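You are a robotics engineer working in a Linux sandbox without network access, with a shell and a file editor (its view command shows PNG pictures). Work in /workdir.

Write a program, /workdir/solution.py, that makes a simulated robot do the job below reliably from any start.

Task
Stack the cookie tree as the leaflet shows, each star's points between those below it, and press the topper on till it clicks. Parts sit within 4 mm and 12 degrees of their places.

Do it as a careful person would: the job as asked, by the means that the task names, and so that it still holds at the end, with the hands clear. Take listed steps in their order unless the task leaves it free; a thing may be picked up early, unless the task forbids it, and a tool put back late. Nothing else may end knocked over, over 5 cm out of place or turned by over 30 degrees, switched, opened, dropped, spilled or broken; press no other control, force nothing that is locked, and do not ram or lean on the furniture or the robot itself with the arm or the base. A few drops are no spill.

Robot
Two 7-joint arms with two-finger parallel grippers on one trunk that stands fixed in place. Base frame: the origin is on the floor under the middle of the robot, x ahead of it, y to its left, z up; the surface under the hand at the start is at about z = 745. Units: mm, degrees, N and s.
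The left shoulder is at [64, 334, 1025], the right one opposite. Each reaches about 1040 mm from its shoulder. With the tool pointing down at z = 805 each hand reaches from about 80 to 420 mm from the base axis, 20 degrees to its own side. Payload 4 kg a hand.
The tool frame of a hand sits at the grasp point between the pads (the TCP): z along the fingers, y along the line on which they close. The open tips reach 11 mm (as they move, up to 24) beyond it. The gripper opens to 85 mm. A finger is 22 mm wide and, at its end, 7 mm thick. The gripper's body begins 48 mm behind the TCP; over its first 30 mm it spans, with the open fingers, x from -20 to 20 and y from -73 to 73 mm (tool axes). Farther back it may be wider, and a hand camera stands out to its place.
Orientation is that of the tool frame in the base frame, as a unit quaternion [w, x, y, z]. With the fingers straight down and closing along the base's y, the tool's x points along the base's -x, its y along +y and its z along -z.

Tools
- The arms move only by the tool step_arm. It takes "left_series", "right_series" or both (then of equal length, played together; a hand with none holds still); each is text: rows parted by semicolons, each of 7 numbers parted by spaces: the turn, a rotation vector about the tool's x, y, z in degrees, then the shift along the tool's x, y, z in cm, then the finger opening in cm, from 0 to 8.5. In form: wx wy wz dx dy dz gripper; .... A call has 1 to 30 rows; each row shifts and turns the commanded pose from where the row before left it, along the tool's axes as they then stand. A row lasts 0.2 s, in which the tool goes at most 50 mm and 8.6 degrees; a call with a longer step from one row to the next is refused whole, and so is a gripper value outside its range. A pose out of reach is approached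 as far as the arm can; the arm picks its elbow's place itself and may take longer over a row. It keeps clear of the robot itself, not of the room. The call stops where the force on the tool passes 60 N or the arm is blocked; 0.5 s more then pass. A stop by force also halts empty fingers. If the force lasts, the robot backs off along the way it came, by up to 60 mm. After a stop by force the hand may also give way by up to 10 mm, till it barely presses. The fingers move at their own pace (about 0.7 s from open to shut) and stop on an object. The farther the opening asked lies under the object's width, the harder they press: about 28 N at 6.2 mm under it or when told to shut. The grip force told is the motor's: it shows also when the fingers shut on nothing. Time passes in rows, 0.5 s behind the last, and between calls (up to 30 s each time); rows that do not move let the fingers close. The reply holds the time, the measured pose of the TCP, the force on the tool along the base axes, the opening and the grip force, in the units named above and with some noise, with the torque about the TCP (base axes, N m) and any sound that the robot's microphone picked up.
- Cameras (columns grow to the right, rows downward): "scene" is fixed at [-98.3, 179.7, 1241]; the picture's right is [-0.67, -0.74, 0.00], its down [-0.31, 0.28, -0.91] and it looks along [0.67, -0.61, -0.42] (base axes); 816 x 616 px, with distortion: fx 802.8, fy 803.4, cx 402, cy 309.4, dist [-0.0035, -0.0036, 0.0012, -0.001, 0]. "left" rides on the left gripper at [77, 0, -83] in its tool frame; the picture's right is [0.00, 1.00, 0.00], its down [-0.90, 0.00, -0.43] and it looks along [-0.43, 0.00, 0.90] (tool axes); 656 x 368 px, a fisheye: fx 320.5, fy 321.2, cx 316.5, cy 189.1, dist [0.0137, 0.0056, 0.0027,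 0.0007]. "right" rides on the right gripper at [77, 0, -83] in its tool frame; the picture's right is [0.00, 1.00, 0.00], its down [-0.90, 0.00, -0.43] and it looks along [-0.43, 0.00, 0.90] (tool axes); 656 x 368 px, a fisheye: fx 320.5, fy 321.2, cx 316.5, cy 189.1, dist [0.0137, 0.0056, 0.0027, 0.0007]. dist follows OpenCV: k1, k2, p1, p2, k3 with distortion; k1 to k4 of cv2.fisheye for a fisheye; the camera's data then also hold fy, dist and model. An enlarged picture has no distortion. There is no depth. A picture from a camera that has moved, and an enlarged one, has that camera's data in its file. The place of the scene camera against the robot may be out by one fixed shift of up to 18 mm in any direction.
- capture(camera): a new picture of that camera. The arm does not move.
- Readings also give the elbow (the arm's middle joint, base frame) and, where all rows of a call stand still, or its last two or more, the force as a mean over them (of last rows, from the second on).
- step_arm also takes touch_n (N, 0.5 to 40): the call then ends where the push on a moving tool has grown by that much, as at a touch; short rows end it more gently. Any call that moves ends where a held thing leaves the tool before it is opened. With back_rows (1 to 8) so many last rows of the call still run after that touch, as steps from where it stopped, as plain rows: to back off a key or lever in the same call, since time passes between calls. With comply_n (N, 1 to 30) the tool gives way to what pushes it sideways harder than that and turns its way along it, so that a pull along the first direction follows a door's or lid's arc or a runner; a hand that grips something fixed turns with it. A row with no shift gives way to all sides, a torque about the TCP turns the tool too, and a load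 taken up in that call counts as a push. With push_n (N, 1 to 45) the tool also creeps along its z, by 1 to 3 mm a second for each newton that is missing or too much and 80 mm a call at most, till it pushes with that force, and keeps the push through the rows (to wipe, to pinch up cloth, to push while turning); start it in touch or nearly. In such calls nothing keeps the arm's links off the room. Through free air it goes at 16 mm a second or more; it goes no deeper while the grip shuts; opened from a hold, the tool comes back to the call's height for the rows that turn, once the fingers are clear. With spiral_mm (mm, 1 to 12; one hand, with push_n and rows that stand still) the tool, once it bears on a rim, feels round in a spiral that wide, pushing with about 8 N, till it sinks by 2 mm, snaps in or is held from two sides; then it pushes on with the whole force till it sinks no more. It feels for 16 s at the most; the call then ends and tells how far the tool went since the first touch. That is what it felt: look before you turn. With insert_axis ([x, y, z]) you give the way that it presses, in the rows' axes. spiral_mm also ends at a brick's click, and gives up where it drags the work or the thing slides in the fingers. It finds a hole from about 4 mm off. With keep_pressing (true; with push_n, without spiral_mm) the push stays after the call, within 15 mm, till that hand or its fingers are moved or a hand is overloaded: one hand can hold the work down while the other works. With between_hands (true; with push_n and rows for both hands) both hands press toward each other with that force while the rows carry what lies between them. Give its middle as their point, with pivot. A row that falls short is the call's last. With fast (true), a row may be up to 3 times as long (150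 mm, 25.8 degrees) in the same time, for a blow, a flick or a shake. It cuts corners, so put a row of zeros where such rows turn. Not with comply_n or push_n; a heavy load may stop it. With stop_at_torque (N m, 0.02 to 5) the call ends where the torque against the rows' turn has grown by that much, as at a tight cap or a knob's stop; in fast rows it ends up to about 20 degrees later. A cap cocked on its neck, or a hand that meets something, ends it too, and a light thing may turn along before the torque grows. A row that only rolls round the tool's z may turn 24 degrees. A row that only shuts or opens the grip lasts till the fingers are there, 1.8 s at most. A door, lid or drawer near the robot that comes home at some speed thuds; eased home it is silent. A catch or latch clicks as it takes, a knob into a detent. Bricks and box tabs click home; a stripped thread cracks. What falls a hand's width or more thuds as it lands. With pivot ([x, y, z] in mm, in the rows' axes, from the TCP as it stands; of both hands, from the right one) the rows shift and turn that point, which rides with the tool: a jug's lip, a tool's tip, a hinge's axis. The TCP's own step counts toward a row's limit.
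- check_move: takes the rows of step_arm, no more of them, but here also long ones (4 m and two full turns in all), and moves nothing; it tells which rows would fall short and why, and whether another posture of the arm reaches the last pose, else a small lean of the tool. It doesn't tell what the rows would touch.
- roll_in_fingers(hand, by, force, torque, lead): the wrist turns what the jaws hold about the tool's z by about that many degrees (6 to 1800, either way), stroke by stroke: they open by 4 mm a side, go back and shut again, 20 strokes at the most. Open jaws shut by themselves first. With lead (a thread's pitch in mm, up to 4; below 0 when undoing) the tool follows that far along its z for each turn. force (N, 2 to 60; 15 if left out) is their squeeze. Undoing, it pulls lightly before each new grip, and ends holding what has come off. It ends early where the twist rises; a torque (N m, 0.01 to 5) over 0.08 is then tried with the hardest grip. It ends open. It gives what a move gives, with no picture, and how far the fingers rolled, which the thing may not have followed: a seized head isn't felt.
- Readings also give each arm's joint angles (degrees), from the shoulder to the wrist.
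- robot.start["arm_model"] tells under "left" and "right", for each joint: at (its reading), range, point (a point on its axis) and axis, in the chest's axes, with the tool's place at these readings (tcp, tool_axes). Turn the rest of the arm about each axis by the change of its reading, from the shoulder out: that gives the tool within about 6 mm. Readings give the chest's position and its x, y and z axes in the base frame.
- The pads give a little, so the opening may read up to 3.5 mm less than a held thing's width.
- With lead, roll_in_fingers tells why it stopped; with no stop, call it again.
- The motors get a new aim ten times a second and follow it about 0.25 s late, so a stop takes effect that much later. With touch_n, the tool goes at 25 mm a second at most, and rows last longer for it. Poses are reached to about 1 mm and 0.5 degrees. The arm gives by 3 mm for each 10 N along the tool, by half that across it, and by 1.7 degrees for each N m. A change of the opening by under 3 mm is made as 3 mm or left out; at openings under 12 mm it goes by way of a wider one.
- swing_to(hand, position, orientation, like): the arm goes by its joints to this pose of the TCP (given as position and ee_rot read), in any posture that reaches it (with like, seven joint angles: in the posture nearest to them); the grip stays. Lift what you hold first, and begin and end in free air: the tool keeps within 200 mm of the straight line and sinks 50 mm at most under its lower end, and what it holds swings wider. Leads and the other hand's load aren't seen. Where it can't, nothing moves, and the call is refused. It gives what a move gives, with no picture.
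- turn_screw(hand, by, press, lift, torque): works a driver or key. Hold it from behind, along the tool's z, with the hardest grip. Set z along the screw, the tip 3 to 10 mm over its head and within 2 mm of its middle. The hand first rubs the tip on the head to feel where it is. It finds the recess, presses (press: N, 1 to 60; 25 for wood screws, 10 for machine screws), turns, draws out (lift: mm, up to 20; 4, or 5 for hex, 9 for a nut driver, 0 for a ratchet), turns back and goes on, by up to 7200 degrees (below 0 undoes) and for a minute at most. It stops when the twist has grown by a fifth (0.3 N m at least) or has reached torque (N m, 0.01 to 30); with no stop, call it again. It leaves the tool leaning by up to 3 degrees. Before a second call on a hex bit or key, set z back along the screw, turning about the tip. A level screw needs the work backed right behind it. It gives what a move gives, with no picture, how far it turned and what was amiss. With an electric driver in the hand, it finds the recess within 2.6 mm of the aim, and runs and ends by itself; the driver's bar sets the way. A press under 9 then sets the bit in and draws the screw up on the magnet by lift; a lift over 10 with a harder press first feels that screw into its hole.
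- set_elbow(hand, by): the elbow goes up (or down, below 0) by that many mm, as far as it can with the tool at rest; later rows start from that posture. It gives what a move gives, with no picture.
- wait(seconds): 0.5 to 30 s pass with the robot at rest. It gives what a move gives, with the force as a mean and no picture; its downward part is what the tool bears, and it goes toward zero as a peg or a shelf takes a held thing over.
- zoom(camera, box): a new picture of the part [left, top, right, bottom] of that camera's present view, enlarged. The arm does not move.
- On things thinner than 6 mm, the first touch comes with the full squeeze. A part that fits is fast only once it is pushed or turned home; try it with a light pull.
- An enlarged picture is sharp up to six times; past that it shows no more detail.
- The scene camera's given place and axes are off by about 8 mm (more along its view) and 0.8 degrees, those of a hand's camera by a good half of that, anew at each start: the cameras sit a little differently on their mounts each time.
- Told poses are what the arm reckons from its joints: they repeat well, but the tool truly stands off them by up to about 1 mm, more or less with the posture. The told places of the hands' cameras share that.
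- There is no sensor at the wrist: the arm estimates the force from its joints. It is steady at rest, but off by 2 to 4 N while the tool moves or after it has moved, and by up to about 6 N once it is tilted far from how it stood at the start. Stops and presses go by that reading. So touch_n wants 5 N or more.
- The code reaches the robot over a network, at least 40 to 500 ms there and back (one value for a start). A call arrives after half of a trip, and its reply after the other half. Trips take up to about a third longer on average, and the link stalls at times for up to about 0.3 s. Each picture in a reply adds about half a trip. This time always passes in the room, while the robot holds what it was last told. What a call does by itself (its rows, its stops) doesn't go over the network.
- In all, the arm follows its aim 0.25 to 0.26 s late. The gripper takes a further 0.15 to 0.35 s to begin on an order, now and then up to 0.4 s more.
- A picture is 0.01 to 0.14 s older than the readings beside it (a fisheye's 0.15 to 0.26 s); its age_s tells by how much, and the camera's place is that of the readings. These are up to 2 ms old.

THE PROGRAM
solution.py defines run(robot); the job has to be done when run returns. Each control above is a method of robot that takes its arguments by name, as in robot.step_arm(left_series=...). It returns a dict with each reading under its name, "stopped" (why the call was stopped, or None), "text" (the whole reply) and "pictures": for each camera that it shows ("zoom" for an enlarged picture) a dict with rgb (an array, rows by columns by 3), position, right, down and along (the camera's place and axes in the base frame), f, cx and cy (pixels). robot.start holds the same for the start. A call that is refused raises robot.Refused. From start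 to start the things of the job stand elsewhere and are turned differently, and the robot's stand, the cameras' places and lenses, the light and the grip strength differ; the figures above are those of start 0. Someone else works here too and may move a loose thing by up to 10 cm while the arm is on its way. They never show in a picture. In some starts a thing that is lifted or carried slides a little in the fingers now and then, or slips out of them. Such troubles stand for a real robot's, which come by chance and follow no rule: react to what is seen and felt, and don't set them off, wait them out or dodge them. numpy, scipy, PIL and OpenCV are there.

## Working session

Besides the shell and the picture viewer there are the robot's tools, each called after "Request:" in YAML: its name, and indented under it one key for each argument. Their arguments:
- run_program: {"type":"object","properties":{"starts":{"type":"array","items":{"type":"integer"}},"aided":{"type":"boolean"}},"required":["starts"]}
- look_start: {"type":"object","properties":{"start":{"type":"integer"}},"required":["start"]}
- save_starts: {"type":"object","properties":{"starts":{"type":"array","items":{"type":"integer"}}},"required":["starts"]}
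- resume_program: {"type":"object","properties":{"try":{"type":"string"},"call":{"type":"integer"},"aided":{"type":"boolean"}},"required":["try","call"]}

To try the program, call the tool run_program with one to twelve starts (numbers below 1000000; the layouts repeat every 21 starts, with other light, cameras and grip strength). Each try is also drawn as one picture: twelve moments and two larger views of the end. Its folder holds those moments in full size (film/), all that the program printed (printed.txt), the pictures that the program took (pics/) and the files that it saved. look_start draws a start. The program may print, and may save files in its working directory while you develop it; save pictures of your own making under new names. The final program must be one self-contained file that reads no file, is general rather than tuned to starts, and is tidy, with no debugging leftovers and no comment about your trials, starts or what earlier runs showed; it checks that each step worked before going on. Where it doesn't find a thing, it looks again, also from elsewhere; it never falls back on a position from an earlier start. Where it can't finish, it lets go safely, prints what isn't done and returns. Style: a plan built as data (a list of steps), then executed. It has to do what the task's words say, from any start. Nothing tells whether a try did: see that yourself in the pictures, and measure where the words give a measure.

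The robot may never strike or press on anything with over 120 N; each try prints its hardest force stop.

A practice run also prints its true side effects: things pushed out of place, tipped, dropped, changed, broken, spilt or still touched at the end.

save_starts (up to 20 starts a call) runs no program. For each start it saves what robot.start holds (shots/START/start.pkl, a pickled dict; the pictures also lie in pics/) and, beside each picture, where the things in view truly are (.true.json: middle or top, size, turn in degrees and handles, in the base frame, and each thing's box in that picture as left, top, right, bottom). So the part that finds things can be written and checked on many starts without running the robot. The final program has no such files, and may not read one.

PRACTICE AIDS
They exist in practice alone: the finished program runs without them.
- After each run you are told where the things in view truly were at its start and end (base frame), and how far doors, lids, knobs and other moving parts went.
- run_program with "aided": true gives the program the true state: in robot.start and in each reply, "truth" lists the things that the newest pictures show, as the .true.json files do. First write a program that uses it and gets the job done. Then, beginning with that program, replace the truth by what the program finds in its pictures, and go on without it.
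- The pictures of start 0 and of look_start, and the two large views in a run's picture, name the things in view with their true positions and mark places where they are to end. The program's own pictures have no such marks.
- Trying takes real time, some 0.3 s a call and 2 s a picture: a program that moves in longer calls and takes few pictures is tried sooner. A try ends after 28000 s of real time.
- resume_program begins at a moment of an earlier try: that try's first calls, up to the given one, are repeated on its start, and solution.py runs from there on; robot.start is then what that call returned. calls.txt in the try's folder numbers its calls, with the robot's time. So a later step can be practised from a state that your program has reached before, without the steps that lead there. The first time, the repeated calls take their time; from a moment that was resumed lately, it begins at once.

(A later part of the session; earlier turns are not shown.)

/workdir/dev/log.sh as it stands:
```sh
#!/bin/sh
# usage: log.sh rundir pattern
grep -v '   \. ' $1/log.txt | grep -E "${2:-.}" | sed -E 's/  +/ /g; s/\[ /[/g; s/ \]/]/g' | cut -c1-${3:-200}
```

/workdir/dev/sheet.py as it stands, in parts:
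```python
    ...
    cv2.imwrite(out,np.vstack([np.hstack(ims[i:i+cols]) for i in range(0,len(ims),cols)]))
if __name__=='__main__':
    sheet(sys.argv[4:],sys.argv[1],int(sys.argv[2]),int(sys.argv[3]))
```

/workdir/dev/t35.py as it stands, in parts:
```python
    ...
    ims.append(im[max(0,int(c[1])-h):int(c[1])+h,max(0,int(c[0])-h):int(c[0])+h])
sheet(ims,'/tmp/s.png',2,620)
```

Request:
run_program:
  starts: [100,101,103,104,105,106,107,108]
  aided: true

```text
start 100: the program ran to its end; ended at 2027 s after 1060 calls; force stops 0; side effects: none; picture: runs/026_start100/film.png
truly, at the start (base frame, mm): marble cookie stand middle [585.0, -487.0, 832.0], turned -95.0 degrees; giant star cookie middle [565.0, -253.0, 766.0], turned -89.0 degrees; ring mint middle [523.0, -165.0, 761.0], turned -174.0 degrees; large star cookie middle [572.0, -730.0, 766.0], turned -77.0 degrees; ring mint middle [367.0, -370.0, 751.0], turned -129.0 degrees; broad star cookie middle [689.0, -305.0, 766.0], turned -63.0 degrees; ring mint middle [610.0, -52.0, 751.0], turned -7.0 degrees; medium star cookie middle [694.0, -675.0, 766.0], turned -51.0 degrees; ring mint middle [449.0, -839.0, 751.0], turned 173.0 degrees; small star cookie middle [679.0, -190.0, 766.0], turned -37.0 degrees; ring mint middle [443.0, -420.0, 751.0], turned -126.0 degrees; tiny star cookie middle [687.0, -790.0, 766.0], turned -25.0 degrees; ring mint middle [386.0, -550.0, 751.0], turned -152.0 degrees; gold sugar topper middle [554.0, -833.0, 781.0], turned -123.0 degrees; pale cooling board middle [620.0, -256.0, 753.0], turned -89.0 degrees; dark cooling board middle [627.0, -725.0, 753.0], turned -90.0 degrees
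truly, at the end (base frame, mm): marble cookie stand middle [586.0, -487.0, 832.0], turned -95.0 degrees; giant star cookie middle [586.0, -486.0, 772.0], turned -89.0 degrees; ring mint middle [586.0, -486.0, 875.0], turned 165.0 degrees; large star cookie middle [585.0, -486.0, 795.0], turned 123.0 degrees; ring mint middle [586.0, -487.0, 852.0], turned -166.0 degrees; broad star cookie middle [585.0, -487.0, 818.0], turned -27.0 degrees; ring mint middle [586.0, -486.0, 807.0], turned -65.0 degrees; medium star cookie middle [586.0, -487.0, 841.0], turned -118.0 degrees; ring mint middle [586.0, -486.0, 784.0], turned -172.0 degrees; small star cookie middle [586.0, -487.0, 864.0], turned -87.0 degrees; ring mint middle [585.0, -486.0, 829.0], turned -171.0 degrees; tiny star cookie middle [586.0, -487.0, 887.0], turned -117.0 degrees; ring mint middle [586.0, -486.0, 898.0], turned 39.0 degrees; gold sugar topper middle [591.0, -599.0, 781.0], turned -133.0 degrees; cookie tree leaflet middle [876.0, -479.0, 878.0], turned -89.0 degrees; pale cooling board middle [620.0, -257.0, 753.0], turned -89.0 degrees
put on part 1, the giant star: INJECTED DROP giant star at [ 539.  -301.4  870.3]
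put on part 3, the large star: INJECTED DROP large star at [ 554.  -586.1  992.1]
put on part 4, the mint: INJECTED DROP mint at [ 579.4 -280.9  983.6]
put on part 6, the mint: INJECTED DROP mint at [ 530.3 -217.1  966.3]
put on part 7, the medium star: INJECTED DROP medium star at [ 603.8 -589.8  974.9]
put on part 8, the mint: INJECTED DROP mint at [ 382.3 -556.6  865.9]
put on part 9, the small star: INJECTED DROP small star at [ 660.6 -215.3  943.1]
put on part 10, the mint: INJECTED DROP mint at [ 509.7 -281.6  977.9]
put on part 11, the tiny star: INJECTED DROP tiny star at [ 642.  -727.1  966.9]
put on part 11, the tiny star: the tiny star cannot go on the dowel as it is held
put on part 13, the topper: INJECTED DROP topper at [ 589.1 -614.7  987. ]

start 101: the program ran to its end; ended at 2084 s after 1039 calls; force stops 0; side effects: none; picture: runs/026_start101/film.png
truly, at the start (base frame, mm): marble cookie stand middle [408.0, -392.0, 832.0], turned -178.0 degrees; giant star cookie middle [530.0, -139.0, 766.0], turned -98.0 degrees; ring mint middle [590.0, -444.0, 751.0], turned -7.0 degrees; large star cookie middle [569.0, -658.0, 766.0], turned -77.0 degrees; ring mint middle [598.0, 1.0, 757.0], turned -178.0 degrees; broad star cookie middle [644.0, -210.0, 766.0], turned -72.0 degrees; ring mint middle [768.0, -142.0, 751.0], turned -138.0 degrees; medium star cookie middle [691.0, -604.0, 766.0], turned -51.0 degrees; ring mint middle [638.0, -373.0, 751.0], turned -54.0 degrees; small star cookie middle [653.0, -95.0, 766.0], turned -46.0 degrees; ring mint middle [727.0, -344.0, 751.0], turned -35.0 degrees; tiny star cookie middle [683.0, -719.0, 766.0], turned -25.0 degrees; ring mint middle [794.0, -737.0, 751.0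], turned 124.0 degrees; gold sugar topper middle [528.0, -768.0, 781.0], turned -90.0 degrees; dark cooling board middle [624.0, -654.0, 753.0], turned -90.0 degrees; pale cooling board middle [584.0, -151.0, 753.0], turned -98.0 degrees
truly, at the end (base frame, mm): marble cookie stand middle [408.0, -393.0, 832.0], turned -178.0 degrees; giant star cookie middle [407.0, -393.0, 772.0], turned -88.0 degrees; ring mint middle [407.0, -393.0, 807.0], turned -49.0 degrees; large star cookie middle [407.0, -392.0, 795.0], turned 83.0 degrees; ring mint middle [598.0, 1.0, 757.0], turned -178.0 degrees; broad star cookie middle [408.0, -393.0, 818.0], turned -88.0 degrees; ring mint middle [407.0, -393.0, 829.0], turned -96.0 degrees; medium star cookie middle [408.0, -392.0, 841.0], turned -178.0 degrees; ring mint middle [408.0, -392.0, 852.0], turned -49.0 degrees; small star cookie middle [408.0, -392.0, 864.0], turned -28.0 degrees; ring mint middle [407.0, -392.0, 784.0], turned -7.0 degrees; tiny star cookie middle [770.0, -1022.0, 768.0], turned 9.0 degrees; ring mint middle [409.0, -392.0, 875.0], turned -136.0 degrees; gold sugar topper middle [528.0, -768.0, 781.0], turned -90.0 degrees; dark cooling board middle [624.0, -654.0, 753.0], turned -90.0 degrees
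put on part 1, the giant star: INJECTED DROP giant star at [ 540.8 -210.6  962.3]
put on part 3, the large star: stopped in row 8 (right hand): the held thing left the tool; the commanded pose is now the measured one
put on part 4, the mint: INJECTED DROP mint at [ 524.4 -399.9  985.5]
put on part 5, the broad star: INJECTED DROP broad star at [ 473.  -398.4  992.8]
put on part 5, the broad star: the broad star is not in the fingers
put on part 6, the mint: INJECTED DROP mint at [ 612.9 -266.   981. ]
put on part 7, the medium star: INJECTED DROP medium star at [ 589.7 -564.3  991.6]
put on part 7, the medium star: the medium star cannot go on the dowel as it is held
put on part 11, the tiny star: INJECTED DROP tiny star at [ 594.9 -650.3  970.9]
put on part 11, the tiny star: no tiny star was found that the hand can take
put on part 11, the tiny star: the tiny star had to be drawn into the open
put on part 11, the tiny star: the tiny star cannot go on the dowel as it is held
put on part 11, the tiny star: no tiny star was found that the hand can take

start 103: the program ran to its end; ended at 1269 s after 689 calls; force stops 0; side effects: none; picture: runs/026_start103/film.png
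truly, at the start (base frame, mm): marble cookie stand middle [615.0, -433.0, 832.0], turned -83.0 degrees; giant star cookie middle [551.0, -186.0, 766.0], turned -91.0 degrees; ring mint middle [415.0, -577.0, 751.0], turned 139.0 degrees; large star cookie middle [572.0, -680.0, 766.0], turned -77.0 degrees; ring mint middle [471.0, -326.0, 757.0], turned -164.0 degrees; broad star cookie middle [671.0, -244.0, 766.0], turned -65.0 degrees; ring mint middle [612.0, 4.0, 751.0], turned 52.0 degrees; medium star cookie middle [694.0, -625.0, 766.0], turned -51.0 degrees; ring mint middle [738.0, -808.0, 761.0], turned 110.0 degrees; small star cookie middle [667.0, -129.0, 766.0], turned -39.0 degrees; ring mint middle [445.0, -523.0, 751.0], turned 5.0 degrees; tiny star cookie middle [687.0, -740.0, 766.0], turned -25.0 degrees; ring mint middle [835.0, -711.0, 751.0], turned -62.0 degrees; gold sugar topper middle [532.0, -790.0, 781.0], turned -90.0 degrees; dark cooling board middle [627.0, -675.0, 753.0], turned -90.0 degrees; pale cooling board middle [606.0, -192.0, 753.0], turned -91.0 degrees
truly, at the end (base frame, mm): marble cookie stand middle [615.0, -433.0, 832.0], turned -83.0 degrees; giant star cookie middle [551.0, -186.0, 766.0], turned -91.0 degrees; ring mint middle [415.0, -577.0, 751.0], turned 139.0 degrees; large star cookie middle [572.0, -680.0, 766.0], turned -76.0 degrees; ring mint middle [471.0, -326.0, 757.0], turned -164.0 degrees; broad star cookie middle [671.0, -244.0, 766.0], turned -65.0 degrees; ring mint middle [612.0, 4.0, 751.0], turned 52.0 degrees; medium star cookie middle [694.0, -625.0, 766.0], turned -51.0 degrees; ring mint middle [738.0, -808.0, 761.0], turned 110.0 degrees; small star cookie middle [667.0, -129.0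, 766.0], turned -39.0 degrees; ring mint middle [445.0, -523.0, 751.0], turned 5.0 degrees; tiny star cookie middle [687.0, -740.0, 766.0], turned -25.0 degrees; ring mint middle [835.0, -711.0, 751.0], turned -62.0 degrees; gold sugar topper middle [577.0, -741.0, 770.0], turned -127.0 degrees; dark cooling board middle [627.0, -675.0, 753.0], turned -90.0 degrees; pale cooling board middle [606.0, -192.0, 753.0], turned -91.0 degrees
put on part 13, the topper: INJECTED DROP topper at [ 552.9 -720.2  986.9]
put on part 13, the topper: no topper was found that the hand can take
put on part 13, the topper: no topper was found that the hand can take
put on part 13, the topper: the topper is not where it was
put on part 13, the topper: no topper was found that the hand can take
put on part 13, the topper: no topper was found that the hand can take
put on part 13, the topper: no topper was found that the hand can take
put on part 13, the topper: no topper was found that the hand can take
put on part 13, the topper: no topper was found that the hand can take
put on part 13, the topper: the topper is not where it was
put on part 13, the topper: no topper was found that the hand can take
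put on part 13, the topper: no topper was found that the hand can take
put on part 13, the topper: no topper was found that the hand can take
put on part 13, the topper: no topper was found that the hand can take
put on part 13, the topper: no topper was found that the hand can take
put on part 13, the topper: no topper was found that the hand can take
put on part 13, the topper: no topper was found that the hand can take
put on part 13, the topper: no topper was found that the hand can take
put on part 13, the topper: no topper was found that the hand can take
put on part 13, the topper: the topper is not where it was
put on part 13, the topper: no topper was found that the hand can take
put on part 13, the topper: no topper was found that the hand can take
put on part 13, the topper: no topper was found that the hand can take
put on part 13, the topper: no topper was found that the hand can take
put on part 13, the topper: no topper was found that the hand can take
Not done: put on part 13, the topper

start 104: the program ran to its end; ended at 2049 s after 1019 calls; force stops 0; side effects: st star5 broken; picture: runs/026_start104/film.png
truly, at the start (base frame, mm): marble cookie stand middle [550.0, -427.0, 832.0], turned -92.0 degrees; giant star cookie middle [572.0, -190.0, 766.0], turned -90.0 degrees; ring mint middle [690.0, -389.0, 751.0], turned -137.0 degrees; large star cookie middle [562.0, -716.0, 766.0], turned -81.0 degrees; ring mint middle [419.0, -362.0, 751.0], turned 142.0 degrees; broad star cookie middle [694.0, -245.0, 766.0], turned -64.0 degrees; ring mint middle [445.0, -266.0, 751.0], turned -107.0 degrees; medium star cookie middle [687.0, -669.0, 766.0], turned -55.0 degrees; ring mint middle [352.0, -600.0, 751.0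], turned -45.0 degrees; small star cookie middle [687.0, -130.0, 766.0], turned -38.0 degrees; ring mint middle [374.0, -444.0, 751.0], turned 114.0 degrees; tiny star cookie middle [673.0, -784.0, 766.0], turned -29.0 degrees; ring mint middle [779.0, -723.0, 751.0], turned -42.0 degrees; gold sugar topper middle [504.0, -810.0, 781.0], turned 13.0 degrees; dark cooling board middle [617.0, -715.0, 753.0], turned -94.0 degrees; pale cooling board middle [627.0, -195.0, 753.0], turned -90.0 degrees
truly, at the end (base frame, mm): marble cookie stand middle [550.0, -427.0, 832.0], turned -92.0 degrees; giant star cookie middle [550.0, -427.0, 772.0], turned 31.0 degrees; ring mint middle [550.0, -427.0, 784.0], turned -103.0 degrees; large star cookie middle [549.0, -426.0, 795.0], turned 1.0 degrees; ring mint middle [419.0, -362.0, 751.0], turned 142.0 degrees; broad star cookie middle [549.0, -427.0, 818.0], turned 93.0 degrees; ring mint middle [550.0, -426.0, 852.0], turned -140.0 degrees; medium star cookie middle [550.0, -427.0, 841.0], turned -59.0 degrees; ring mint middle [551.0, -427.0, 829.0], turned -39.0 degrees; small star cookie middle [550.0, -427.0, 864.0], turned -29.0 degrees; ring mint middle [550.0, -427.0, 875.0], turned 54.0 degrees; tiny star cookie middle [593.0, -788.0, 760.0], turned 12.0 degrees; ring mint middle [551.0, -427.0, 807.0], turned -32.0 degrees; gold sugar topper middle [504.0, -810.0, 781.0], turned 13.0 degrees; dark cooling board middle [617.0, -715.0, 753.0], turned -94.0 degrees
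put on part 1, the giant star: INJECTED DROP giant star at [ 599.7 -237.3  938.4]
put on part 3, the large star: INJECTED DROP large star at [ 514.  -724.1  962.9]
put on part 3, the large star: the large star cannot go on the dowel as it is held
put on part 3, the large star: the large star cannot go on the dowel as it is held
put on part 4, the mint: INJECTED DROP mint at [ 605.4 -489.3  999. ]
put on part 5, the broad star: INJECTED DROP broad star at [ 664.8 -272.3  874.3]
put on part 5, the broad star: the broad star is not where it was
put on part 6, the mint: INJECTED DROP mint at [ 522.8 -486.5  997.5]
put on part 7, the medium star: INJECTED DROP medium star at [ 658.  -690.1  874.7]
put on part 11, the tiny star: INJECTED DROP tiny star at [ 648.  -783.6  965.6]

start 105: the program ran to its end; ended at 2118 s after 997 calls; force stops 0; side effects: none; picture: runs/026_start105/film.png
truly, at the start (base frame, mm): marble cookie stand middle [621.0, -436.0, 832.0], turned 2.0 degrees; giant star cookie middle [572.0, -190.0, 766.0], turned -90.0 degrees; ring mint middle [514.0, -390.0, 751.0], turned 92.0 degrees; large star cookie middle [572.0, -680.0, 766.0], turned -77.0 degrees; ring mint middle [449.0, -482.0, 751.0], turned 142.0 degrees; broad star cookie middle [694.0, -245.0, 766.0], turned -64.0 degrees; ring mint middle [472.0, -24.0, 751.0], turned 108.0 degrees; medium star cookie middle [694.0, -625.0, 766.0], turned -51.0 degrees; ring mint middle [554.0, -862.0, 751.0], turned -73.0 degrees; small star cookie middle [687.0, -130.0, 766.0], turned -38.0 degrees; ring mint middle [379.0, -664.0, 751.0], turned 99.0 degrees; tiny star cookie middle [687.0, -740.0, 766.0], turned -25.0 degrees; ring mint middle [798.0, -780.0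, 751.0], turned -16.0 degrees; gold sugar topper middle [532.0, -790.0, 781.0], turned -90.0 degrees; dark cooling board middle [627.0, -675.0, 753.0], turned -90.0 degrees
truly, at the end (base frame, mm): marble cookie stand middle [621.0, -436.0, 832.0], turned 2.0 degrees; giant star cookie middle [620.0, -436.0, 772.0], turned 32.0 degrees; ring mint middle [535.0, -412.0, 751.0], turned -62.0 degrees; large star cookie middle [622.0, -435.0, 795.0], turned -58.0 degrees; ring mint middle [622.0, -435.0, 807.0], turned 130.0 degrees; broad star cookie middle [621.0, -436.0, 818.0], turned 92.0 degrees; ring mint middle [621.0, -435.0, 784.0], turned 27.0 degrees; medium star cookie middle [622.0, -435.0, 841.0], turned 123.0 degrees; ring mint middle [621.0, -435.0, 830.0], turned -37.0 degrees; small star cookie middle [366.0, 72.0, 774.0], turned -47.0 degrees; ring mint middle [389.0, -674.0, 757.0], turned 46.0 degrees; tiny star cookie middle [687.0, -740.0, 766.0], turned -25.0 degrees; ring mint middle [621.0, -437.0, 853.0], turned 47.0 degrees; gold sugar topper middle [532.0, -790.0, 781.0], turned -90.0 degrees; dark cooling board middle [627.0, -675.0, 753.0], turned -90.0 degrees
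put on part 1, the giant star: INJECTED DROP giant star at [ 585.9 -330.1  975.8]
put on part 3, the large star: INJECTED DROP large star at [ 525.1 -690.7  939.8]
put on part 4, the mint: INJECTED DROP mint at [ 373.1 -668.4  891.7]
put on part 5, the broad star: INJECTED DROP broad star at [ 691.8 -287.2  919. ]
put on part 6, the mint: INJECTED DROP mint at [ 508.1 -393.9  941.2]
put on part 7, the medium star: INJECTED DROP medium star at [ 665.9 -648.1  897.5]
put on part 7, the medium star: the medium star cannot go on the dowel as it is held
put on part 9, the small star: INJECTED DROP small star at [ 654.6 -198.9  966.3]
put on part 9, the small star: no small star was found that the hand can take
put on part 9, the small star: no small star was found that the hand can take

start 106: the program ran to its end; ended at 2056 s after 1089 calls; force stops 0; side effects: none; picture: runs/026_start106/film.png
truly, at the start (base frame, mm): marble cookie stand middle [506.0, -446.0, 832.0], turned -177.0 degrees; giant star cookie middle [572.0, -190.0, 766.0], turned -90.0 degrees; ring mint middle [647.0, -391.0, 751.0], turned 50.0 degrees; large star cookie middle [525.0, -727.0, 766.0], turned -66.0 degrees; ring mint middle [663.0, -336.0, 758.0], turned -2.0 degrees; broad star cookie middle [694.0, -245.0, 766.0], turned -64.0 degrees; ring mint middle [488.0, -13.0, 751.0], turned 111.0 degrees; medium star cookie middle [635.0, -650.0, 766.0], turned -40.0 degrees; ring mint middle [541.0, -619.0, 761.0], turned -126.0 degrees; small star cookie middle [687.0, -130.0, 766.0], turned -38.0 degrees; ring mint middle [712.0, -375.0, 751.0], turned 131.0 degrees; tiny star cookie middle [650.0, -764.0, 766.0], turned -14.0 degrees; ring mint middle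 [720.0, -463.0, 751.0], turned 69.0 degrees; gold sugar topper middle [495.0, -864.0, 781.0], turned 50.0 degrees; pale cooling board middle [627.0, -195.0, 753.0], turned -90.0 degrees; dark cooling board middle [578.0, -712.0, 753.0], turned -79.0 degrees
truly, at the end (base frame, mm): marble cookie stand middle [507.0, -446.0, 832.0], turned -177.0 degrees; giant star cookie middle [507.0, -446.0, 772.0], turned 90.0 degrees; ring mint middle [507.0, -447.0, 807.0], turned 52.0 degrees; large star cookie middle [506.0, -446.0, 795.0], turned 0.0 degrees; ring mint middle [506.0, -446.0, 898.0], turned 127.0 degrees; broad star cookie middle [506.0, -446.0, 818.0], turned 98.0 degrees; ring mint middle [507.0, -446.0, 852.0], turned 59.0 degrees; medium star cookie middle [507.0, -446.0, 841.0], turned 60.0 degrees; ring mint middle [507.0, -447.0, 829.0], turned -64.0 degrees; small star cookie middle [507.0, -446.0, 864.0], turned -90.0 degrees; ring mint middle [507.0, -447.0, 875.0], turned 81.0 degrees; tiny star cookie middle [507.0, -446.0, 887.0], turned -120.0 degrees; ring mint middle [506.0, -446.0, 784.0], turned 115.0 degrees; gold sugar topper middle [493.0, -574.0, 754.0], turned 120.0 degrees; dark cooling board middle [578.0, -714.0, 753.0], turned -79.0 degrees; cookie tree leaflet middle [870.0, -417.0, 878.0], turned -90.0 degrees
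put on part 1, the giant star: INJECTED DROP giant star at [ 508.6 -326.3  974.4]
put on part 5, the broad star: INJECTED DROP broad star at [ 691.  -287.7  873.8]
put on part 7, the medium star: INJECTED DROP medium star at [ 537.5 -535.8  990.2]
put on part 7, the medium star: the hand met something on its way to the medium star
put on part 7, the medium star: the medium star cannot go on the dowel as it is held
put on part 9, the small star: INJECTED DROP small star at [ 668.3 -153.4  920.7]
put on part 10, the mint: INJECTED DROP mint at [ 581.5 -448.1  990.1]
put on part 11, the tiny star: INJECTED DROP tiny star at [ 597.5 -705.7  970.2]
put on part 13, the topper: INJECTED DROP topper at [ 516.  -590.3  987.6]
put on part 13, the topper: the topper had to be drawn into the open
put on part 13, the topper: the topper had to be drawn into the open
put on part 13, the topper: the topper had to be drawn into the open
put on part 13, the topper: the topper had to be drawn into the open
put on part 13, the topper: the topper had to be drawn into the open

start 107: the program ran to its end; ended at 1683 s after 902 calls; force stops 0; side effects: none; picture: runs/026_start107/film.png
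truly, at the start (base frame, mm): marble cookie stand middle [588.0, -424.0, 832.0], turned -88.0 degrees; giant star cookie middle [576.0, -191.0, 766.0], turned -90.0 degrees; ring mint middle [393.0, -224.0, 751.0], turned 169.0 degrees; large star cookie middle [486.0, -681.0, 766.0], turned -77.0 degrees; ring mint middle [470.0, -383.0, 751.0], turned 46.0 degrees; broad star cookie middle [697.0, -247.0, 766.0], turned -64.0 degrees; ring mint middle [794.0, -22.0, 751.0], turned 144.0 degrees; medium star cookie middle [608.0, -626.0, 766.0], turned -51.0 degrees; ring mint middle [451.0, -479.0, 751.0], turned -138.0 degrees; small star cookie middle [691.0, -131.0, 766.0], turned -38.0 degrees; ring mint middle [707.0, -475.0, 751.0], turned -52.0 degrees; tiny star cookie middle [601.0, -741.0, 766.0], turned -25.0 degrees; ring mint middle [648.0, -805.0, 761.0], turned -160.0 degrees; gold sugar topper middle [438.0, -803.0, 781.0], turned -77.0 degrees; dark cooling board middle [541.0, -676.0, 753.0], turned -90.0 degrees; pale cooling board middle [631.0, -196.0, 753.0], turned -90.0 degrees
truly, at the end (base frame, mm): marble cookie stand middle [588.0, -424.0, 832.0], turned -88.0 degrees; giant star cookie middle [577.0, -191.0, 766.0], turned -87.0 degrees; ring mint middle [393.0, -224.0, 751.0], turned 169.0 degrees; large star cookie middle [486.0, -681.0, 766.0], turned -77.0 degrees; ring mint middle [470.0, -383.0, 751.0], turned 46.0 degrees; broad star cookie middle [697.0, -247.0, 766.0], turned -64.0 degrees; ring mint middle [794.0, -22.0, 751.0], turned 144.0 degrees; medium star cookie middle [610.0, -636.0, 766.0], turned -52.0 degrees; ring mint middle [451.0, -479.0, 751.0], turned -138.0 degrees; small star cookie middle [691.0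, -132.0, 766.0], turned -38.0 degrees; ring mint middle [707.0, -475.0, 751.0], turned -52.0 degrees; tiny star cookie middle [601.0, -741.0, 766.0], turned -25.0 degrees; ring mint middle [648.0, -805.0, 761.0], turned -160.0 degrees; gold sugar topper middle [546.0, -393.0, 783.0], turned -140.0 degrees; dark cooling board middle [541.0, -676.0, 753.0], turned -90.0 degrees
calibrate the camera: the pictures of the giant star do not agree
calibrate the camera: the pictures of the giant star do not agree
put on part 13, the topper: INJECTED DROP topper at [ 531.5 -608.   996.8]
put on part 13, the topper: the hand met something on its way to the topper
put on part 13, the topper: the hand met something on its way to the topper
put on part 13, the topper: the hand met something on its way to the topper
put on part 13, the topper: the hand met something on its way to the topper
put on part 13, the topper: the hand met something on its way to the topper
put on part 13, the topper: the topper cannot go on the dowel as it is held
put on part 13, the topper: the topper cannot go on the dowel as it is held
put on part 13, the topper: INJECTED DROP topper at [ 522.6 -119.8  987.5]
put on part 13, the topper: the topper cannot go on the dowel as it is held
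put on part 13, the topper: no topper was found that the hand can take
put on part 13, the topper: INJECTED DROP topper at [ 566.9 -349.2  990.9]
put on part 13, the topper: no topper was found that the hand can take
put on part 13, the topper: the topper had to be drawn into the open
put on part 13, the topper: the topper is not in the fingers
put on part 13, the topper: the topper cannot go on the dowel as it is held
put on part 13, the topper: the topper cannot go on the dowel as it is held
put on part 13, the topper: INJECTED DROP topper at [ 572.  -360.2 1019. ]
put on part 13, the topper: no topper was found that the hand can take
put on part 13, the topper: no topper was found that the hand can take
put on part 13, the topper: no topper was found that the hand can take
put on part 13, the topper: no topper was found that the hand can take
put on part 13, the topper: no topper was found that the hand can take
put on part 13, the topper: no topper was found that the hand can take
put on part 13, the topper: no topper was found that the hand can take
Not done: put on part 13, the topper

start 108: the program ran to its end; ended at 1927 s after 834 calls; force stops 0; side effects: none; picture: runs/026_start108/film.png
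truly, at the start (base frame, mm): marble cookie stand middle [549.0, -434.0, 832.0], turned -96.0 degrees; giant star cookie middle [572.0, -190.0, 766.0], turned -90.0 degrees; ring mint middle [396.0, -404.0, 751.0], turned 100.0 degrees; large star cookie middle [572.0, -680.0, 766.0], turned -77.0 degrees; ring mint middle [449.0, -242.0, 751.0], turned -170.0 degrees; broad star cookie middle [694.0, -245.0, 766.0], turned -64.0 degrees; ring mint middle [488.0, -16.0, 751.0], turned -149.0 degrees; medium star cookie middle [694.0, -625.0, 766.0], turned -51.0 degrees; ring mint middle [399.0, -556.0, 751.0], turned 91.0 degrees; small star cookie middle [687.0, -130.0, 766.0], turned -38.0 degrees; ring mint middle [664.0, -503.0, 751.0], turned 7.0 degrees; tiny star cookie middle [687.0, -740.0, 766.0], turned -25.0 degrees; ring mint middle [622.0, -817.0, 757.0], turned -154.0 degrees; gold sugar topper middle [522.0, -785.0, 781.0], turned -173.0 degrees; dark cooling board middle [627.0, -675.0, 753.0], turned -90.0 degrees; pale cooling board middle [627.0, -195.0, 753.0], turned -90.0 degrees
truly, at the end (base frame, mm): marble cookie stand middle [549.0, -434.0, 832.0], turned -96.0 degrees; giant star cookie middle [572.0, -190.0, 766.0], turned -90.0 degrees; ring mint middle [396.0, -404.0, 751.0], turned 100.0 degrees; large star cookie middle [572.0, -680.0, 766.0], turned -77.0 degrees; ring mint middle [449.0, -242.0, 751.0], turned -170.0 degrees; broad star cookie middle [694.0, -245.0, 766.0], turned -64.0 degrees; ring mint middle [488.0, -16.0, 751.0], turned -149.0 degrees; medium star cookie middle [694.0, -625.0, 766.0], turned -51.0 degrees; ring mint middle [399.0, -556.0, 751.0], turned 91.0 degrees; small star cookie middle [687.0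, -130.0, 766.0], turned -38.0 degrees; ring mint middle [664.0, -503.0, 751.0], turned 7.0 degrees; tiny star cookie middle [687.0, -740.0, 766.0], turned -25.0 degrees; ring mint middle [622.0, -817.0, 757.0], turned -154.0 degrees; gold sugar topper middle [465.0, -406.0, 754.0], turned -32.0 degrees; dark cooling board middle [627.0, -675.0, 753.0], turned -90.0 degrees
put on part 13, the topper: INJECTED DROP topper at [ 535.  -693.5  986.7]
put on part 13, the topper: the topper cannot go on the dowel as it is held
put on part 13, the topper: INJECTED DROP topper at [ 529.3 -329.5  987.9]
put on part 13, the topper: no topper was found that the hand can take
put on part 13, the topper: the topper had to be drawn into the open
put on part 13, the topper: no topper was found that the hand can take
put on part 13, the topper: no topper was found that the hand can take
put on part 13, the topper: the topper had to be drawn into the open
put on part 13, the topper: the topper had to be drawn into the open
put on part 13, the topper: the topper had to be drawn into the open
put on part 13, the topper: the topper had to be drawn into the open
put on part 13, the topper: the topper had to be drawn into the open
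put on part 13, the topper: the topper had to be drawn into the open
put on part 13, the topper: the topper had to be drawn into the open
put on part 13, the topper: the topper had to be drawn into the open
put on part 13, the topper: the topper had to be drawn into the open
put on part 13, the topper: the topper had to be drawn into the open
put on part 13, the topper: the topper had to be drawn into the open
put on part 13, the topper: the topper had to be drawn into the open
put on part 13, the topper: the topper had to be drawn into the open
put on part 13, the topper: the topper had to be drawn into the open
put on part 13, the topper: the topper had to be drawn into the open
put on part 13, the topper: no topper was found that the hand can take
put on part 13, the topper: no topper was found that the hand can take
put on part 13, the topper: the topper had to be drawn into the open
Not done: put on part 13, the topper
```

```bash
cd /workdir; pkill -f mon.sh; sort -k2 -n /tmp/mon.txt | tail -2; tail -n 200 /tmp/mon.txt | awk 'NR%40==0'; dev/log.sh runs/026_start108 'TROUBLE|inspect.*topper|inspect.*None|DRAGS|grasps|SET|follow_up|gauge|hold' 210 | sed -n '4,60p'
```

```text
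20:36:50 2302 1.11 33
20:36:30 2303 1.55 33
21:03:54 1872 0.76 33
21:17:15 1966 0.94 33
21:30:37 1756 2.61 29
21:43:58 1326 0.65 21
21:57:20 417 0.17 1
[211.8 c104] follow_up [41, 42] 0.87 [522.2 -784.9 754.] y7.5 l0.0 moved [0.2 0.3 0.2] | gold suga [522.0, -785.0, 781.0] y-173.0 t0
[215.2 c107] gauge 43 0.86 [0. 0. 0.] [0. 0.1 0.] vs plan [0.5 -0.2 -0.3]
[217.2 c109] hold 44 [0.83] local [0.1 -0. -0.4] tip [-27. -349.7 -144.9] y8.1 l0.2 | gold suga [521.0, -785.0, 801.0] y-172.0 t0
[222.4 c112] TROUBLE INJECTED DROP topper at [535. -693.5 986.7] pic 44 last fit (0.83, '[521.6 -784.9 773.6] y8.1 l0.2')
[232.5 c120] inspect [548.5 -435.3 903.7] None None
[266.8 c137] inspect [415.8 -693.3 745.] ('topper', '[443.3 -673.6 755.5] y77.3 l98.6') | gold suga [422.0, -688.0, 754.0] y-61.0 t98
[266.8 c137] grasps topper 3 ('[443.3 -673.6 757.8] y77.3 l98.6', 'hand', '[403.9 -692.5 772.4] y28.3 l142.6', 'grip', 3, 'cost', 50.9)
[280.4 c141] follow_up [55] 0.87 [446.1 -673.6 756.1] y82.2 l98.8 moved [2.8 -0. -1.6] | gold suga [422.0, -688.0, 754.0] y-61.0 t98
[286.2 c144] follow_up [55, 56] 0.83 [445.8 -673.9 756.7] y81.4 l98.0 moved [-0.4 -0.3 0.6] | gold suga [422.0, -688.0, 754.0] y-61.0 t98
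[290.1 c147] gauge 57 0.86 [0. 0. 0.] [0.7 -0.3 0.1] vs plan [0.5 -0.8 0.1]
[292.1 c149] hold 58 [0.86] local [0.2 -0. -0.1] tip [-102.6 -239.4 -142.8] y82.6 l97.9 | gold suga [422.0, -687.0, 773.0] y-63.0 t98
[292.1 c149] TROUBLE the topper cannot go on the dowel as it is held pic 58 last fit (0.86, '[446.1 -674.6 776.] y83.6 l98.0')
[296.6 c150] SET DOWN
[335.0 c163] inspect [548.5 -435.3 903.7] None None
[368.6 c180] inspect [530.6 -278.9 754.8] ('topper', '[529.9 -278.3 753.7] y-1.0 l0.0') | gold suga [530.0, -279.0, 781.0] y-1.0 t0
[368.6 c180] grasps topper 6 ('[529.9 -278.3 754.8] y-181.0 l0.0', 'hand', '[529.9 -278.3 802.8] y-181.0 l180.0', 'grip', 0, 'cost', 1.3)
[379.1 c184] follow_up [69] 0.89 [528.3 -279.2 753.1] y-180.8 l0.0 moved [-1.5 -0.9 -1.7] | gold suga [530.0, -279.0, 781.0] y-1.0 t0
[384.8 c187] follow_up [69, 70] 0.88 [528.4 -279.1 753.2] y-180.8 l0.0 moved [0. 0. 0.1] | gold suga [530.0, -279.0, 781.0] y-1.0 t0
[388.3 c190] gauge 71 0.90 [0. 0. 0.] [-0.1 0.1 -0.] vs plan [-0.1 0.1 0.8]
[390.3 c192] hold 72 [0.91] local [0.1 -0. -0.1] tip [-20.6 156.1 -145.7] y-181.4 l0.1 | gold suga [529.0, -279.0, 801.0] y-1.0 t0
[396.8 c195] TROUBLE INJECTED DROP topper at [529.3 -329.5 987.9] pic 72 last fit (0.91, '[527.8 -279.1 773.1] y-181.3 l0.2')
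[407.9 c203] inspect [548.5 -435.3 903.7] None None
[440.4 c220] inspect [479.3 -375.1 745.] None None
[440.4 c220] grasps topper 0 []
[440.4 c220] TROUBLE no topper was found that the hand can take pic 82 last fit (0.25, '[476.9 -338.1 759.2] y-155.9 l101.6')
[449.0 c226] inspect [548.5 -435.3 903.7] None None
[482.9 c243] inspect [475.9 -375.5 745.] ('topper', '[508.8 -359.8 755.5] y79.1 l97.6') | gold suga [487.0, -370.0, 754.0] y-67.0 t98
[482.9 c243] grasps topper 0 []
[482.9 c243] DRAGS topper 8 ('[479.9 -359.4 779.1] y-60.0 l125.0', array([-50., 0., 0.]), np.float64(9.657311756040638))
[504.4 c248] TROUBLE the topper had to be drawn into the open pic 92 last fit (0.26, '[451.6 -360.9 761.8] y-139.4 l97.6')
[517.8 c254] inspect [548.5 -435.3 903.7] None None
[552.6 c271] inspect [472. -385.7 745.] None None
[552.6 c271] grasps topper 0 []
[552.6 c271] TROUBLE no topper was found that the hand can take pic 102 last fit (0.42, '[445.9 -378.3 754.1] y-199.9 l88.0')
[561.5 c277] inspect [548.5 -435.3 903.7] None None
[592.1 c294] inspect [468.6 -407. 745.] None None
[592.1 c294] grasps topper 0 []
[592.1 c294] TROUBLE no topper was found that the hand can take pic 112 last fit (0.37, '[445.3 -378.8 754.8] y-195.7 l88.7')
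[601.0 c300] inspect [548.5 -435.3 903.7] None None
[633.1 c317] inspect [470.2 -384.1 745.] ('topper', '[505.2 -365.6 755.5] y-199.0 l97.9') | gold suga [482.0, -379.0, 754.0] y-61.0 t98
[633.1 c317] grasps topper 0 []
[633.1 c317] DRAGS topper 4 ('[477.6 -366.4 779.1] y-60.0 l125.0', array([-50., 0., 0.]), np.float64(12.764223174777054))
[659.0 c323] TROUBLE the topper had to be drawn into the open pic 122 last fit (0.44, '[446.6 -377.4 753.] y-190.9 l89.4')
[673.5 c329] inspect [548.5 -435.3 903.7] None None
[710.7 c346] inspect [465. -412.7 745.] ('topper', '[495.6 -368.6 757.4] y-201.8 l98.1') | gold suga [475.0, -382.0, 754.0] y-57.0 t98
[710.7 c346] grasps topper 0 []
[710.7 c346] DRAGS topper 12 ('[469.1 -370.3 779.3] y-60.0 l125.0', array([-25. , 43.3, 0.]), np.float64(10.844251655212956))
[732.0 c351] TROUBLE the topper had to be drawn into the open pic 132 last fit (0.43, '[458.8 -413.4 755.] y-178.4 l87.6')
[743.8 c357] inspect [548.5 -435.3 903.7] None None
[781.5 c375] inspect [464.6 -407.3 745.] ('topper', '[497.4 -366.6 754.9] y-204.7 l98.5') | gold suga [474.0, -381.0, 754.0] y-59.0 t98
[781.5 c375] grasps topper 0 []
[781.5 c375] DRAGS topper 15 ('[470.5 -368. 779.2] y-60.0 l125.0', array([-25. , 43.3, 0.]), np.float64(11.20430904819493))
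[808.2 c381] TROUBLE the topper had to be drawn into the open pic 142 last fit (0.49, '[438.6 -381.1 752.1] y-197.1 l88.0')
[820.2 c387] inspect [548.5 -435.3 903.7] None None
[861.3 c405] inspect [462.2 -412.2 745.] ('topper', '[496.9 -368.1 755.4] y-198.6 l97.6') | gold suga [474.0, -382.0, 754.0] y-60.0 t98
[861.3 c405] grasps topper 0 []
[861.3 c405] DRAGS topper 12 ('[469.7 -369.3 779.] y-60.0 l125.0', array([-25. , 43.3, 0.]), np.float64(10.989194581856475))
```

```bash
cd /workdir; grep -A12 -m2 DRAGS runs/026_start108/log.txt | cut -c1-220;  dev/log.sh runs/026_start103 'TROUBLE|inspect|locate Shape|DRAGS|grasps|SET|follow_up|gauge|hold' 210 | awk '/INJECTED/{f=1} f' | head -50
```

```text
[ 482.9 c243] DRAGS topper 8 ('[ 479.9 -359.4  779.1] y-60.0 l125.0', array([-50.,   0.,   0.]), np.float64(9.657311756040638))
[ 490.9 c245]    . step_arm 21  [480.5, -358.6, 966.3] F [1.6, 1.3, -0.9] op 0.0 35.1 q [19, 26, -19, 121, 71, 71, 35]  
[ 498.1 c246]    . step_arm 9 {'touch_n': 8} [480.3, -359.5, 811.1] F [2.9, -0.6, -0.6] op 0.0 35.1 q [22, 50, -14, 125, 86, 66, 6]  
[ 501.4 c247]    . step_arm 15 {'touch_n': 5} [480.2, -360.5, 782.1] F [1.9, 0.0, -0.7] op 0.0 35.6 q [23, 55, -13, 124, 89, 66, 1]  STOP stopped in row 13 (right hand): the force on the tool changed by as much as was as
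[ 504.4 c248]    . step_arm 11 {'push_n': 6} [438.5, -373.2, 770.9] F [2.0, 0.3, -1.0] op 0.0 35.0 q [24, 57, -14, 131, 92, 66, -9]  
[ 504.4 c248] TROUBLE the topper had to be drawn into the open pic 92 last fit (0.26, '[ 451.6 -360.9  761.8] y-139.4 l97.6')
[ 508.7 c249]    . step_arm 18  [437.9, -372.2, 986.8] F [1.4, 0.7, -2.5] op 0.0 34.9 q [19, 20, -20, 127, 67, 71, 35]  
[ 510.4 c250]    . step_arm 1  [438.0, -372.2, 986.5] F [1.3, 0.9, -2.7] op 85.2 0.0 q [19, 20, -20, 127, 67, 71, 35]  
[ 515.7 c251]    . step_arm 22  [541.0, -396.2, 1016.3] F [0.3, 0.5, -2.9] op 85.2 0.1 q [-14, 26, -9, 79, 4, 76, 33]  
[ 517.8 c253]    . step_arm 5  [574.7, -457.4, 1015.8] F [0.8, 0.7, -1.0] op 85.2 0.0 q [-18, 32, -8, 68, 4, 80, 39]  
[ 517.8 c254]   locate Shape [93, 94] [0.19, 0.22, 0.17, 0.23] [ 568.2 -418.8  911.2] y35.2 l0.9
[ 517.8 c254]   locate Shape [93, 94] [0.21, 0.18, 0.21, 0.21] [ 591.2 -417.1  935.6] y-264.4 l98.0
[ 517.8 c254] inspect [ 548.5 -435.3  903.7] None None
--
[ 633.1 c317] DRAGS topper 4 ('[ 477.6 -366.4  779.1] y-60.0 l125.0', array([-50.,   0.,   0.]), np.float64(12.764223174777054))
[ 643.0 c319]    . step_arm 30  [478.2, -387.2, 966.5] F [0.0, 0.0, -1.1] op 0.0 35.3 q [18, 38, 7, 83, 27, 88, 43]  
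[ 645.8 c320]    . step_arm 10  [477.5, -366.3, 966.6] F [1.6, 0.2, -2.3] op 0.0 35.1 q [33, 24, 1, 123, 68, 62, 38]  
[ 653.0 c321]    . step_arm 9 {'touch_n': 8} [477.8, -367.1, 810.9] F [1.4, -0.6, -2.7] op 0.0 35.6 q [35, 49, 4, 126, 84, 52, 6]  
[ 656.1 c322]    . step_arm 15 {'touch_n': 5} [477.6, -366.5, 783.5] F [2.4, 1.5, -1.4] op 0.0 35.5 q [35, 53, 4, 126, 86, 52, 2]  STOP stopped in row 12 (right hand): the force on the tool changed by as much as was aske
[ 659.0 c323]    . step_arm 11 {'push_n': 6} [435.7, -379.6, 771.8] F [2.6, 1.3, -2.4] op 0.0 35.5 q [37, 56, 4, 133, 92, 52, -11]  
[ 659.0 c323] TROUBLE the topper had to be drawn into the open pic 122 last fit (0.44, '[ 446.6 -377.4  753. ] y-190.9 l89.4')
[ 663.4 c324]    . step_arm 18  [435.7, -380.3, 986.9] F [1.7, 0.9, -2.8] op 0.0 35.3 q [35, 17, 1, 129, 66, 63, 38]  
[ 665.4 c325]    . step_arm 1  [435.9, -380.8, 986.9] F [1.2, 1.3, -2.9] op 85.2 0.1 q [35, 18, 1, 129, 66, 63, 38]  
[ 671.3 c326]    . step_arm 25  [558.7, -397.3, 1017.1] F [0.9, -0.7, -2.5] op 85.2 0.0 q [3, 28, 17, 76, -8, 77, 18]  
[ 673.5 c328]    . step_arm 5  [562.6, -467.5, 1016.2] F [0.0, 1.8, -0.2] op 85.2 0.1 q [-5, 31, 18, 72, -9, 79, 26]  
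[ 673.5 c329]   locate Shape [123, 124] [0.25, 0.25, 0.19, 0.18] [ 579.  -432.6  921.5] y-0.5 l3.4
[ 673.5 c329]   locate Shape [123, 124] [0.2, 0.16, 0.18, 0.14] [ 559.6 -391.9  911.2] y-190.5 l107.9
[207.5 c111] TROUBLE INJECTED DROP topper at [552.9 -720.2 986.9] pic 44 last fit (0.93, '[531.9 -789.4 774.8] y-269.2 l0.6')
[217.3 c119] locate Shape [45, 46] [0.19, 0.2, 0.12, 0.3] [599. -454.6 905.5] y50.7 l1.2
[217.3 c119] locate Shape [45, 46] [0.16, 0.14, 0.16, 0.19] [576.5 -463.9 960.9] y-7.0 l94.9
[217.3 c119] inspect [614.3 -434.6 903.9] None None
[247.2 c136] locate Shape [53, 54] [0.26, 0.36, 0.28, 0.33] [567.2 -729.6 757.8] y-190.1 l2.8
[247.2 c136] locate Shape [53, 54] [0.26, 0.56, 0.36, 0.47] [555.9 -723.6 771.7] y-260.7 l81.7
[247.2 c136] inspect [568.8 -740.5 754.7] None None
[247.2 c136] grasps topper 0 []
[247.2 c136] TROUBLE no topper was found that the hand can take pic 54 last fit (0.47, '[592.1 -717.9 780.2] y-264.8 l99.6')
[259.0 c142] locate Shape [55, 56] [0.14, 0.14, 0.18, 0.12] [627.5 -412.3 920.8] y38.3 l6.0
[259.0 c142] locate Shape [55, 56] [0.21, 0.14, 0.22, 0.17] [665.6 -421.5 971.8] y-209.2 l97.2
[259.0 c142] inspect [614.3 -434.6 903.9] None None
[292.1 c159] locate Shape [63, 64] [0.24, 0.36, 0.28, 0.29] [567.1 -729.4 758.5] y-189.6 l3.3
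[292.1 c159] locate Shape [63, 64] [0.26, 0.56, 0.4, 0.48] [556.4 -723.6 771.2] y-252.9 l83.9
[292.1 c159] inspect [568.7 -741.2 754.8] None None
[292.1 c159] grasps topper 0 []
[292.1 c159] TROUBLE no topper was found that the hand can take pic 64 last fit (0.48, '[592.8 -717.5 778.8] y-265.0 l99.5')
[301.2 c165] locate Shape [65, 66] [0.18, 0.16, 0.23, 0.1] [618.2 -452.8 858.4] y60.4 l5.4
[301.2 c165] locate Shape [65, 66] [0.29, 0.22, 0.15, 0.19] [581.1 -447.6 999.8] y-79.4 l89.1
[301.2 c165] inspect [614.3 -434.6 903.9] None None
[331.0 c182] locate Shape [73, 74] [0.24, 0.31, 0.3, 0.26] [566.8 -730.3 755.] y-190.5 l1.7
[331.0 c182] locate Shape [73, 74] [0.27, 0.63, 0.37, 0.48] [557.3 -723.6 768.3] y-261.4 l82.8
[331.0 c182] inspect [570.8 -740.2 754.7] ('topper', '[557.3 -723.6 768.3] y-261.4 l82.8') | gold suga [577.0, -741.0, 770.0] y-127.0 t80
[331.0 c182] grasps topper 1 ('[557.3 -723.6 768.3] y-261.4 l82.8', 'hand', '[579.7 -750.5 792.4] y-223.5 l168.0', 'grip', 4, 'cost', 54.0)
[342.3 c186] TROUBLE the topper is not where it was pic 75 last fit (0.37, '[559.5 -724.2 767.3] y-265.8 l81.4')
[351.1 c192] locate Shape [76, 77] [0.18, 0.18, 0.15, 0.2] [605.2 -437.7 835.5] y83.2 l1.6
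[351.1 c192] locate Shape [76, 77] [0.11, 0.12, 0.17, 0.18] [659.3 -406.1 924.5] y-238.5 l99.0
[351.1 c192] inspect [614.3 -434.6 903.9] None None
[382.8 c209] locate Shape [84, 85] [0.3, 0.26, 0.2, 0.3] [582.2 -744.7 734.4] y-234.9 l3.2
[382.8 c209] locate Shape [84, 85] [0.19, 0.53, 0.4, 0.39] [555.8 -725.5 775.2] y-205.0 l93.2
[382.8 c209] inspect [567.9 -738.9 754.8] None None
[382.8 c209] grasps topper 0 []
[382.8 c209] TROUBLE no topper was found that the hand can take pic 85 last fit (0.39, '[584.8 -776.4 775.4] y-82.6 l89.9')
[393.7 c215] locate Shape [86, 87] [0.24, 0.19, 0.17, 0.15] [634.5 -434.2 919.9] y-0.4 l1.5
[393.7 c215] locate Shape [86, 87] [0.09, 0.17, 0.23, 0.17] [612.3 -420.1 912.1] y-74.9 l100.9
[393.7 c215] inspect [614.3 -434.6 903.9] None None
[429.9 c233] locate Shape [94, 95] [0.22, 0.2, 0.25, 0.27] [561.4 -716.8 775.9] y-212.0 l3.3
[429.9 c233] locate Shape [94, 95] [0.18, 0.39, 0.37, 0.27] [560. -724.1 767.2] y-217.8 l94.5
[429.9 c233] inspect [570. -740.4 754.8] None None
[429.9 c233] grasps topper 0 []
[429.9 c233] TROUBLE no topper was found that the hand can take pic 95 last fit (0.27, '[559.9 -712.6 782.] y-220.6 l93.0')
[438.6 c239] locate Shape [96, 97] [0.12, 0.18, 0.18, 0.22] [613.6 -422. 875.7] y85.1 l2.5
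[438.6 c239] locate Shape [96, 97] [0.17, 0.16, 0.14, 0.13] [629.7 -424.5 867.1] y-213.6 l94.2
[438.6 c239] inspect [614.3 -434.6 903.9] None None
[474.6 c257] locate Shape [104, 105] [0.23, 0.29, 0.31, 0.19] [567.5 -729.6 756.2] y-189.9 l2.8
[474.6 c257] locate Shape [104, 105] [0.26, 0.58, 0.39, 0.49] [556.8 -723.7 770.1] y-256.8 l83.7
[474.6 c257] inspect [570.1 -740.9 754.7] None None
[474.6 c257] grasps topper 0 []
[474.6 c257] TROUBLE no topper was found that the hand can take pic 105 last fit (0.49, '[593.1 -717.7 777.5] y-266.9 l98.8')
[483.7 c263] locate Shape [106, 107] [0.2, 0.26, 0.16, 0.17] [615.8 -452.1 862.1] y57.7 l3.7
```

```bash
cd /workdir; cat dev/sheet.py; cat > dev/ov.py <<'E'
import sys,cv2,numpy as np,glob
def sheet(items,out,cols=4,w=400):
    ims=[]
    for run,i in items:
        f=f'/workdir/runs/{run}/o{int(i):03d}.jpg'
        im=cv2.imread(f)
        if im is None:
            fs=[f for f in sorted(glob.glob(f'/workdir/runs/{run}/pics/*.png')) if '/000_' not in f]; im=cv2.imread(fs[int(i)-1])
        s=w/max(im.shape[:2]); im=cv2.resize(im,None,fx=s,fy=s,interpolation=cv2.INTER_AREA); c=np.zeros((w,w,3),np.uint8); c[:im.shape[0],:im.shape[1]]=im
        cv2.putText(c,f'{run[4:]} #{i}',(4,16),0,.5,(255,255,255),1); ims.append(c)
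    while len(ims)%cols: ims.append(np.zeros((w,w,3),np.uint8))
    cv2.imwrite(out,np.vstack([np.hstack(ims[k:k+cols]) for k in range(0,len(ims),cols)]))
if __name__=='__main__':
    items=[]
    for a in sys.argv[1:]:
        r,l=a.split(':'); items+=[(r,i) for i in l.split(',')]
    sheet(items,'/tmp/s.png')
E
python3 dev/ov.py 026_start103:53,54,75,85 026_start108:81,82,91,92,101,102,111,112
```

```text
import sys,cv2,numpy as np,glob
def sheet(files,out,cols=4,w=480,h=None):
    h=h or w
    ims=[]
    for f in files:
        im=cv2.imread(f) if isinstance(f,str) else f
        s=min(w/im.shape[1],h/im.shape[0]); im=cv2.resize(im,None,fx=s,fy=s,interpolation=cv2.INTER_AREA if s<1 else cv2.INTER_CUBIC)
        c=np.zeros((h,w,3),np.uint8); c[:im.shape[0],:im.shape[1]]=im[:h,:w]
        if isinstance(f,str): cv2.putText(c,f.split('/')[-1][:-4],(4,14),0,.5,(255,255,0))
        ims.append(c)
    while len(ims)%cols: ims.append(np.zeros((h,w,3),np.uint8))
    cv2.imwrite(out,np.vstack([np.hstack(ims[i:i+cols]) for i in range(0,len(ims),cols)]))
if __name__=='__main__':
    sheet(sys.argv[4:],sys.argv[1],int(sys.argv[2]),int(sys.argv[3]))
```

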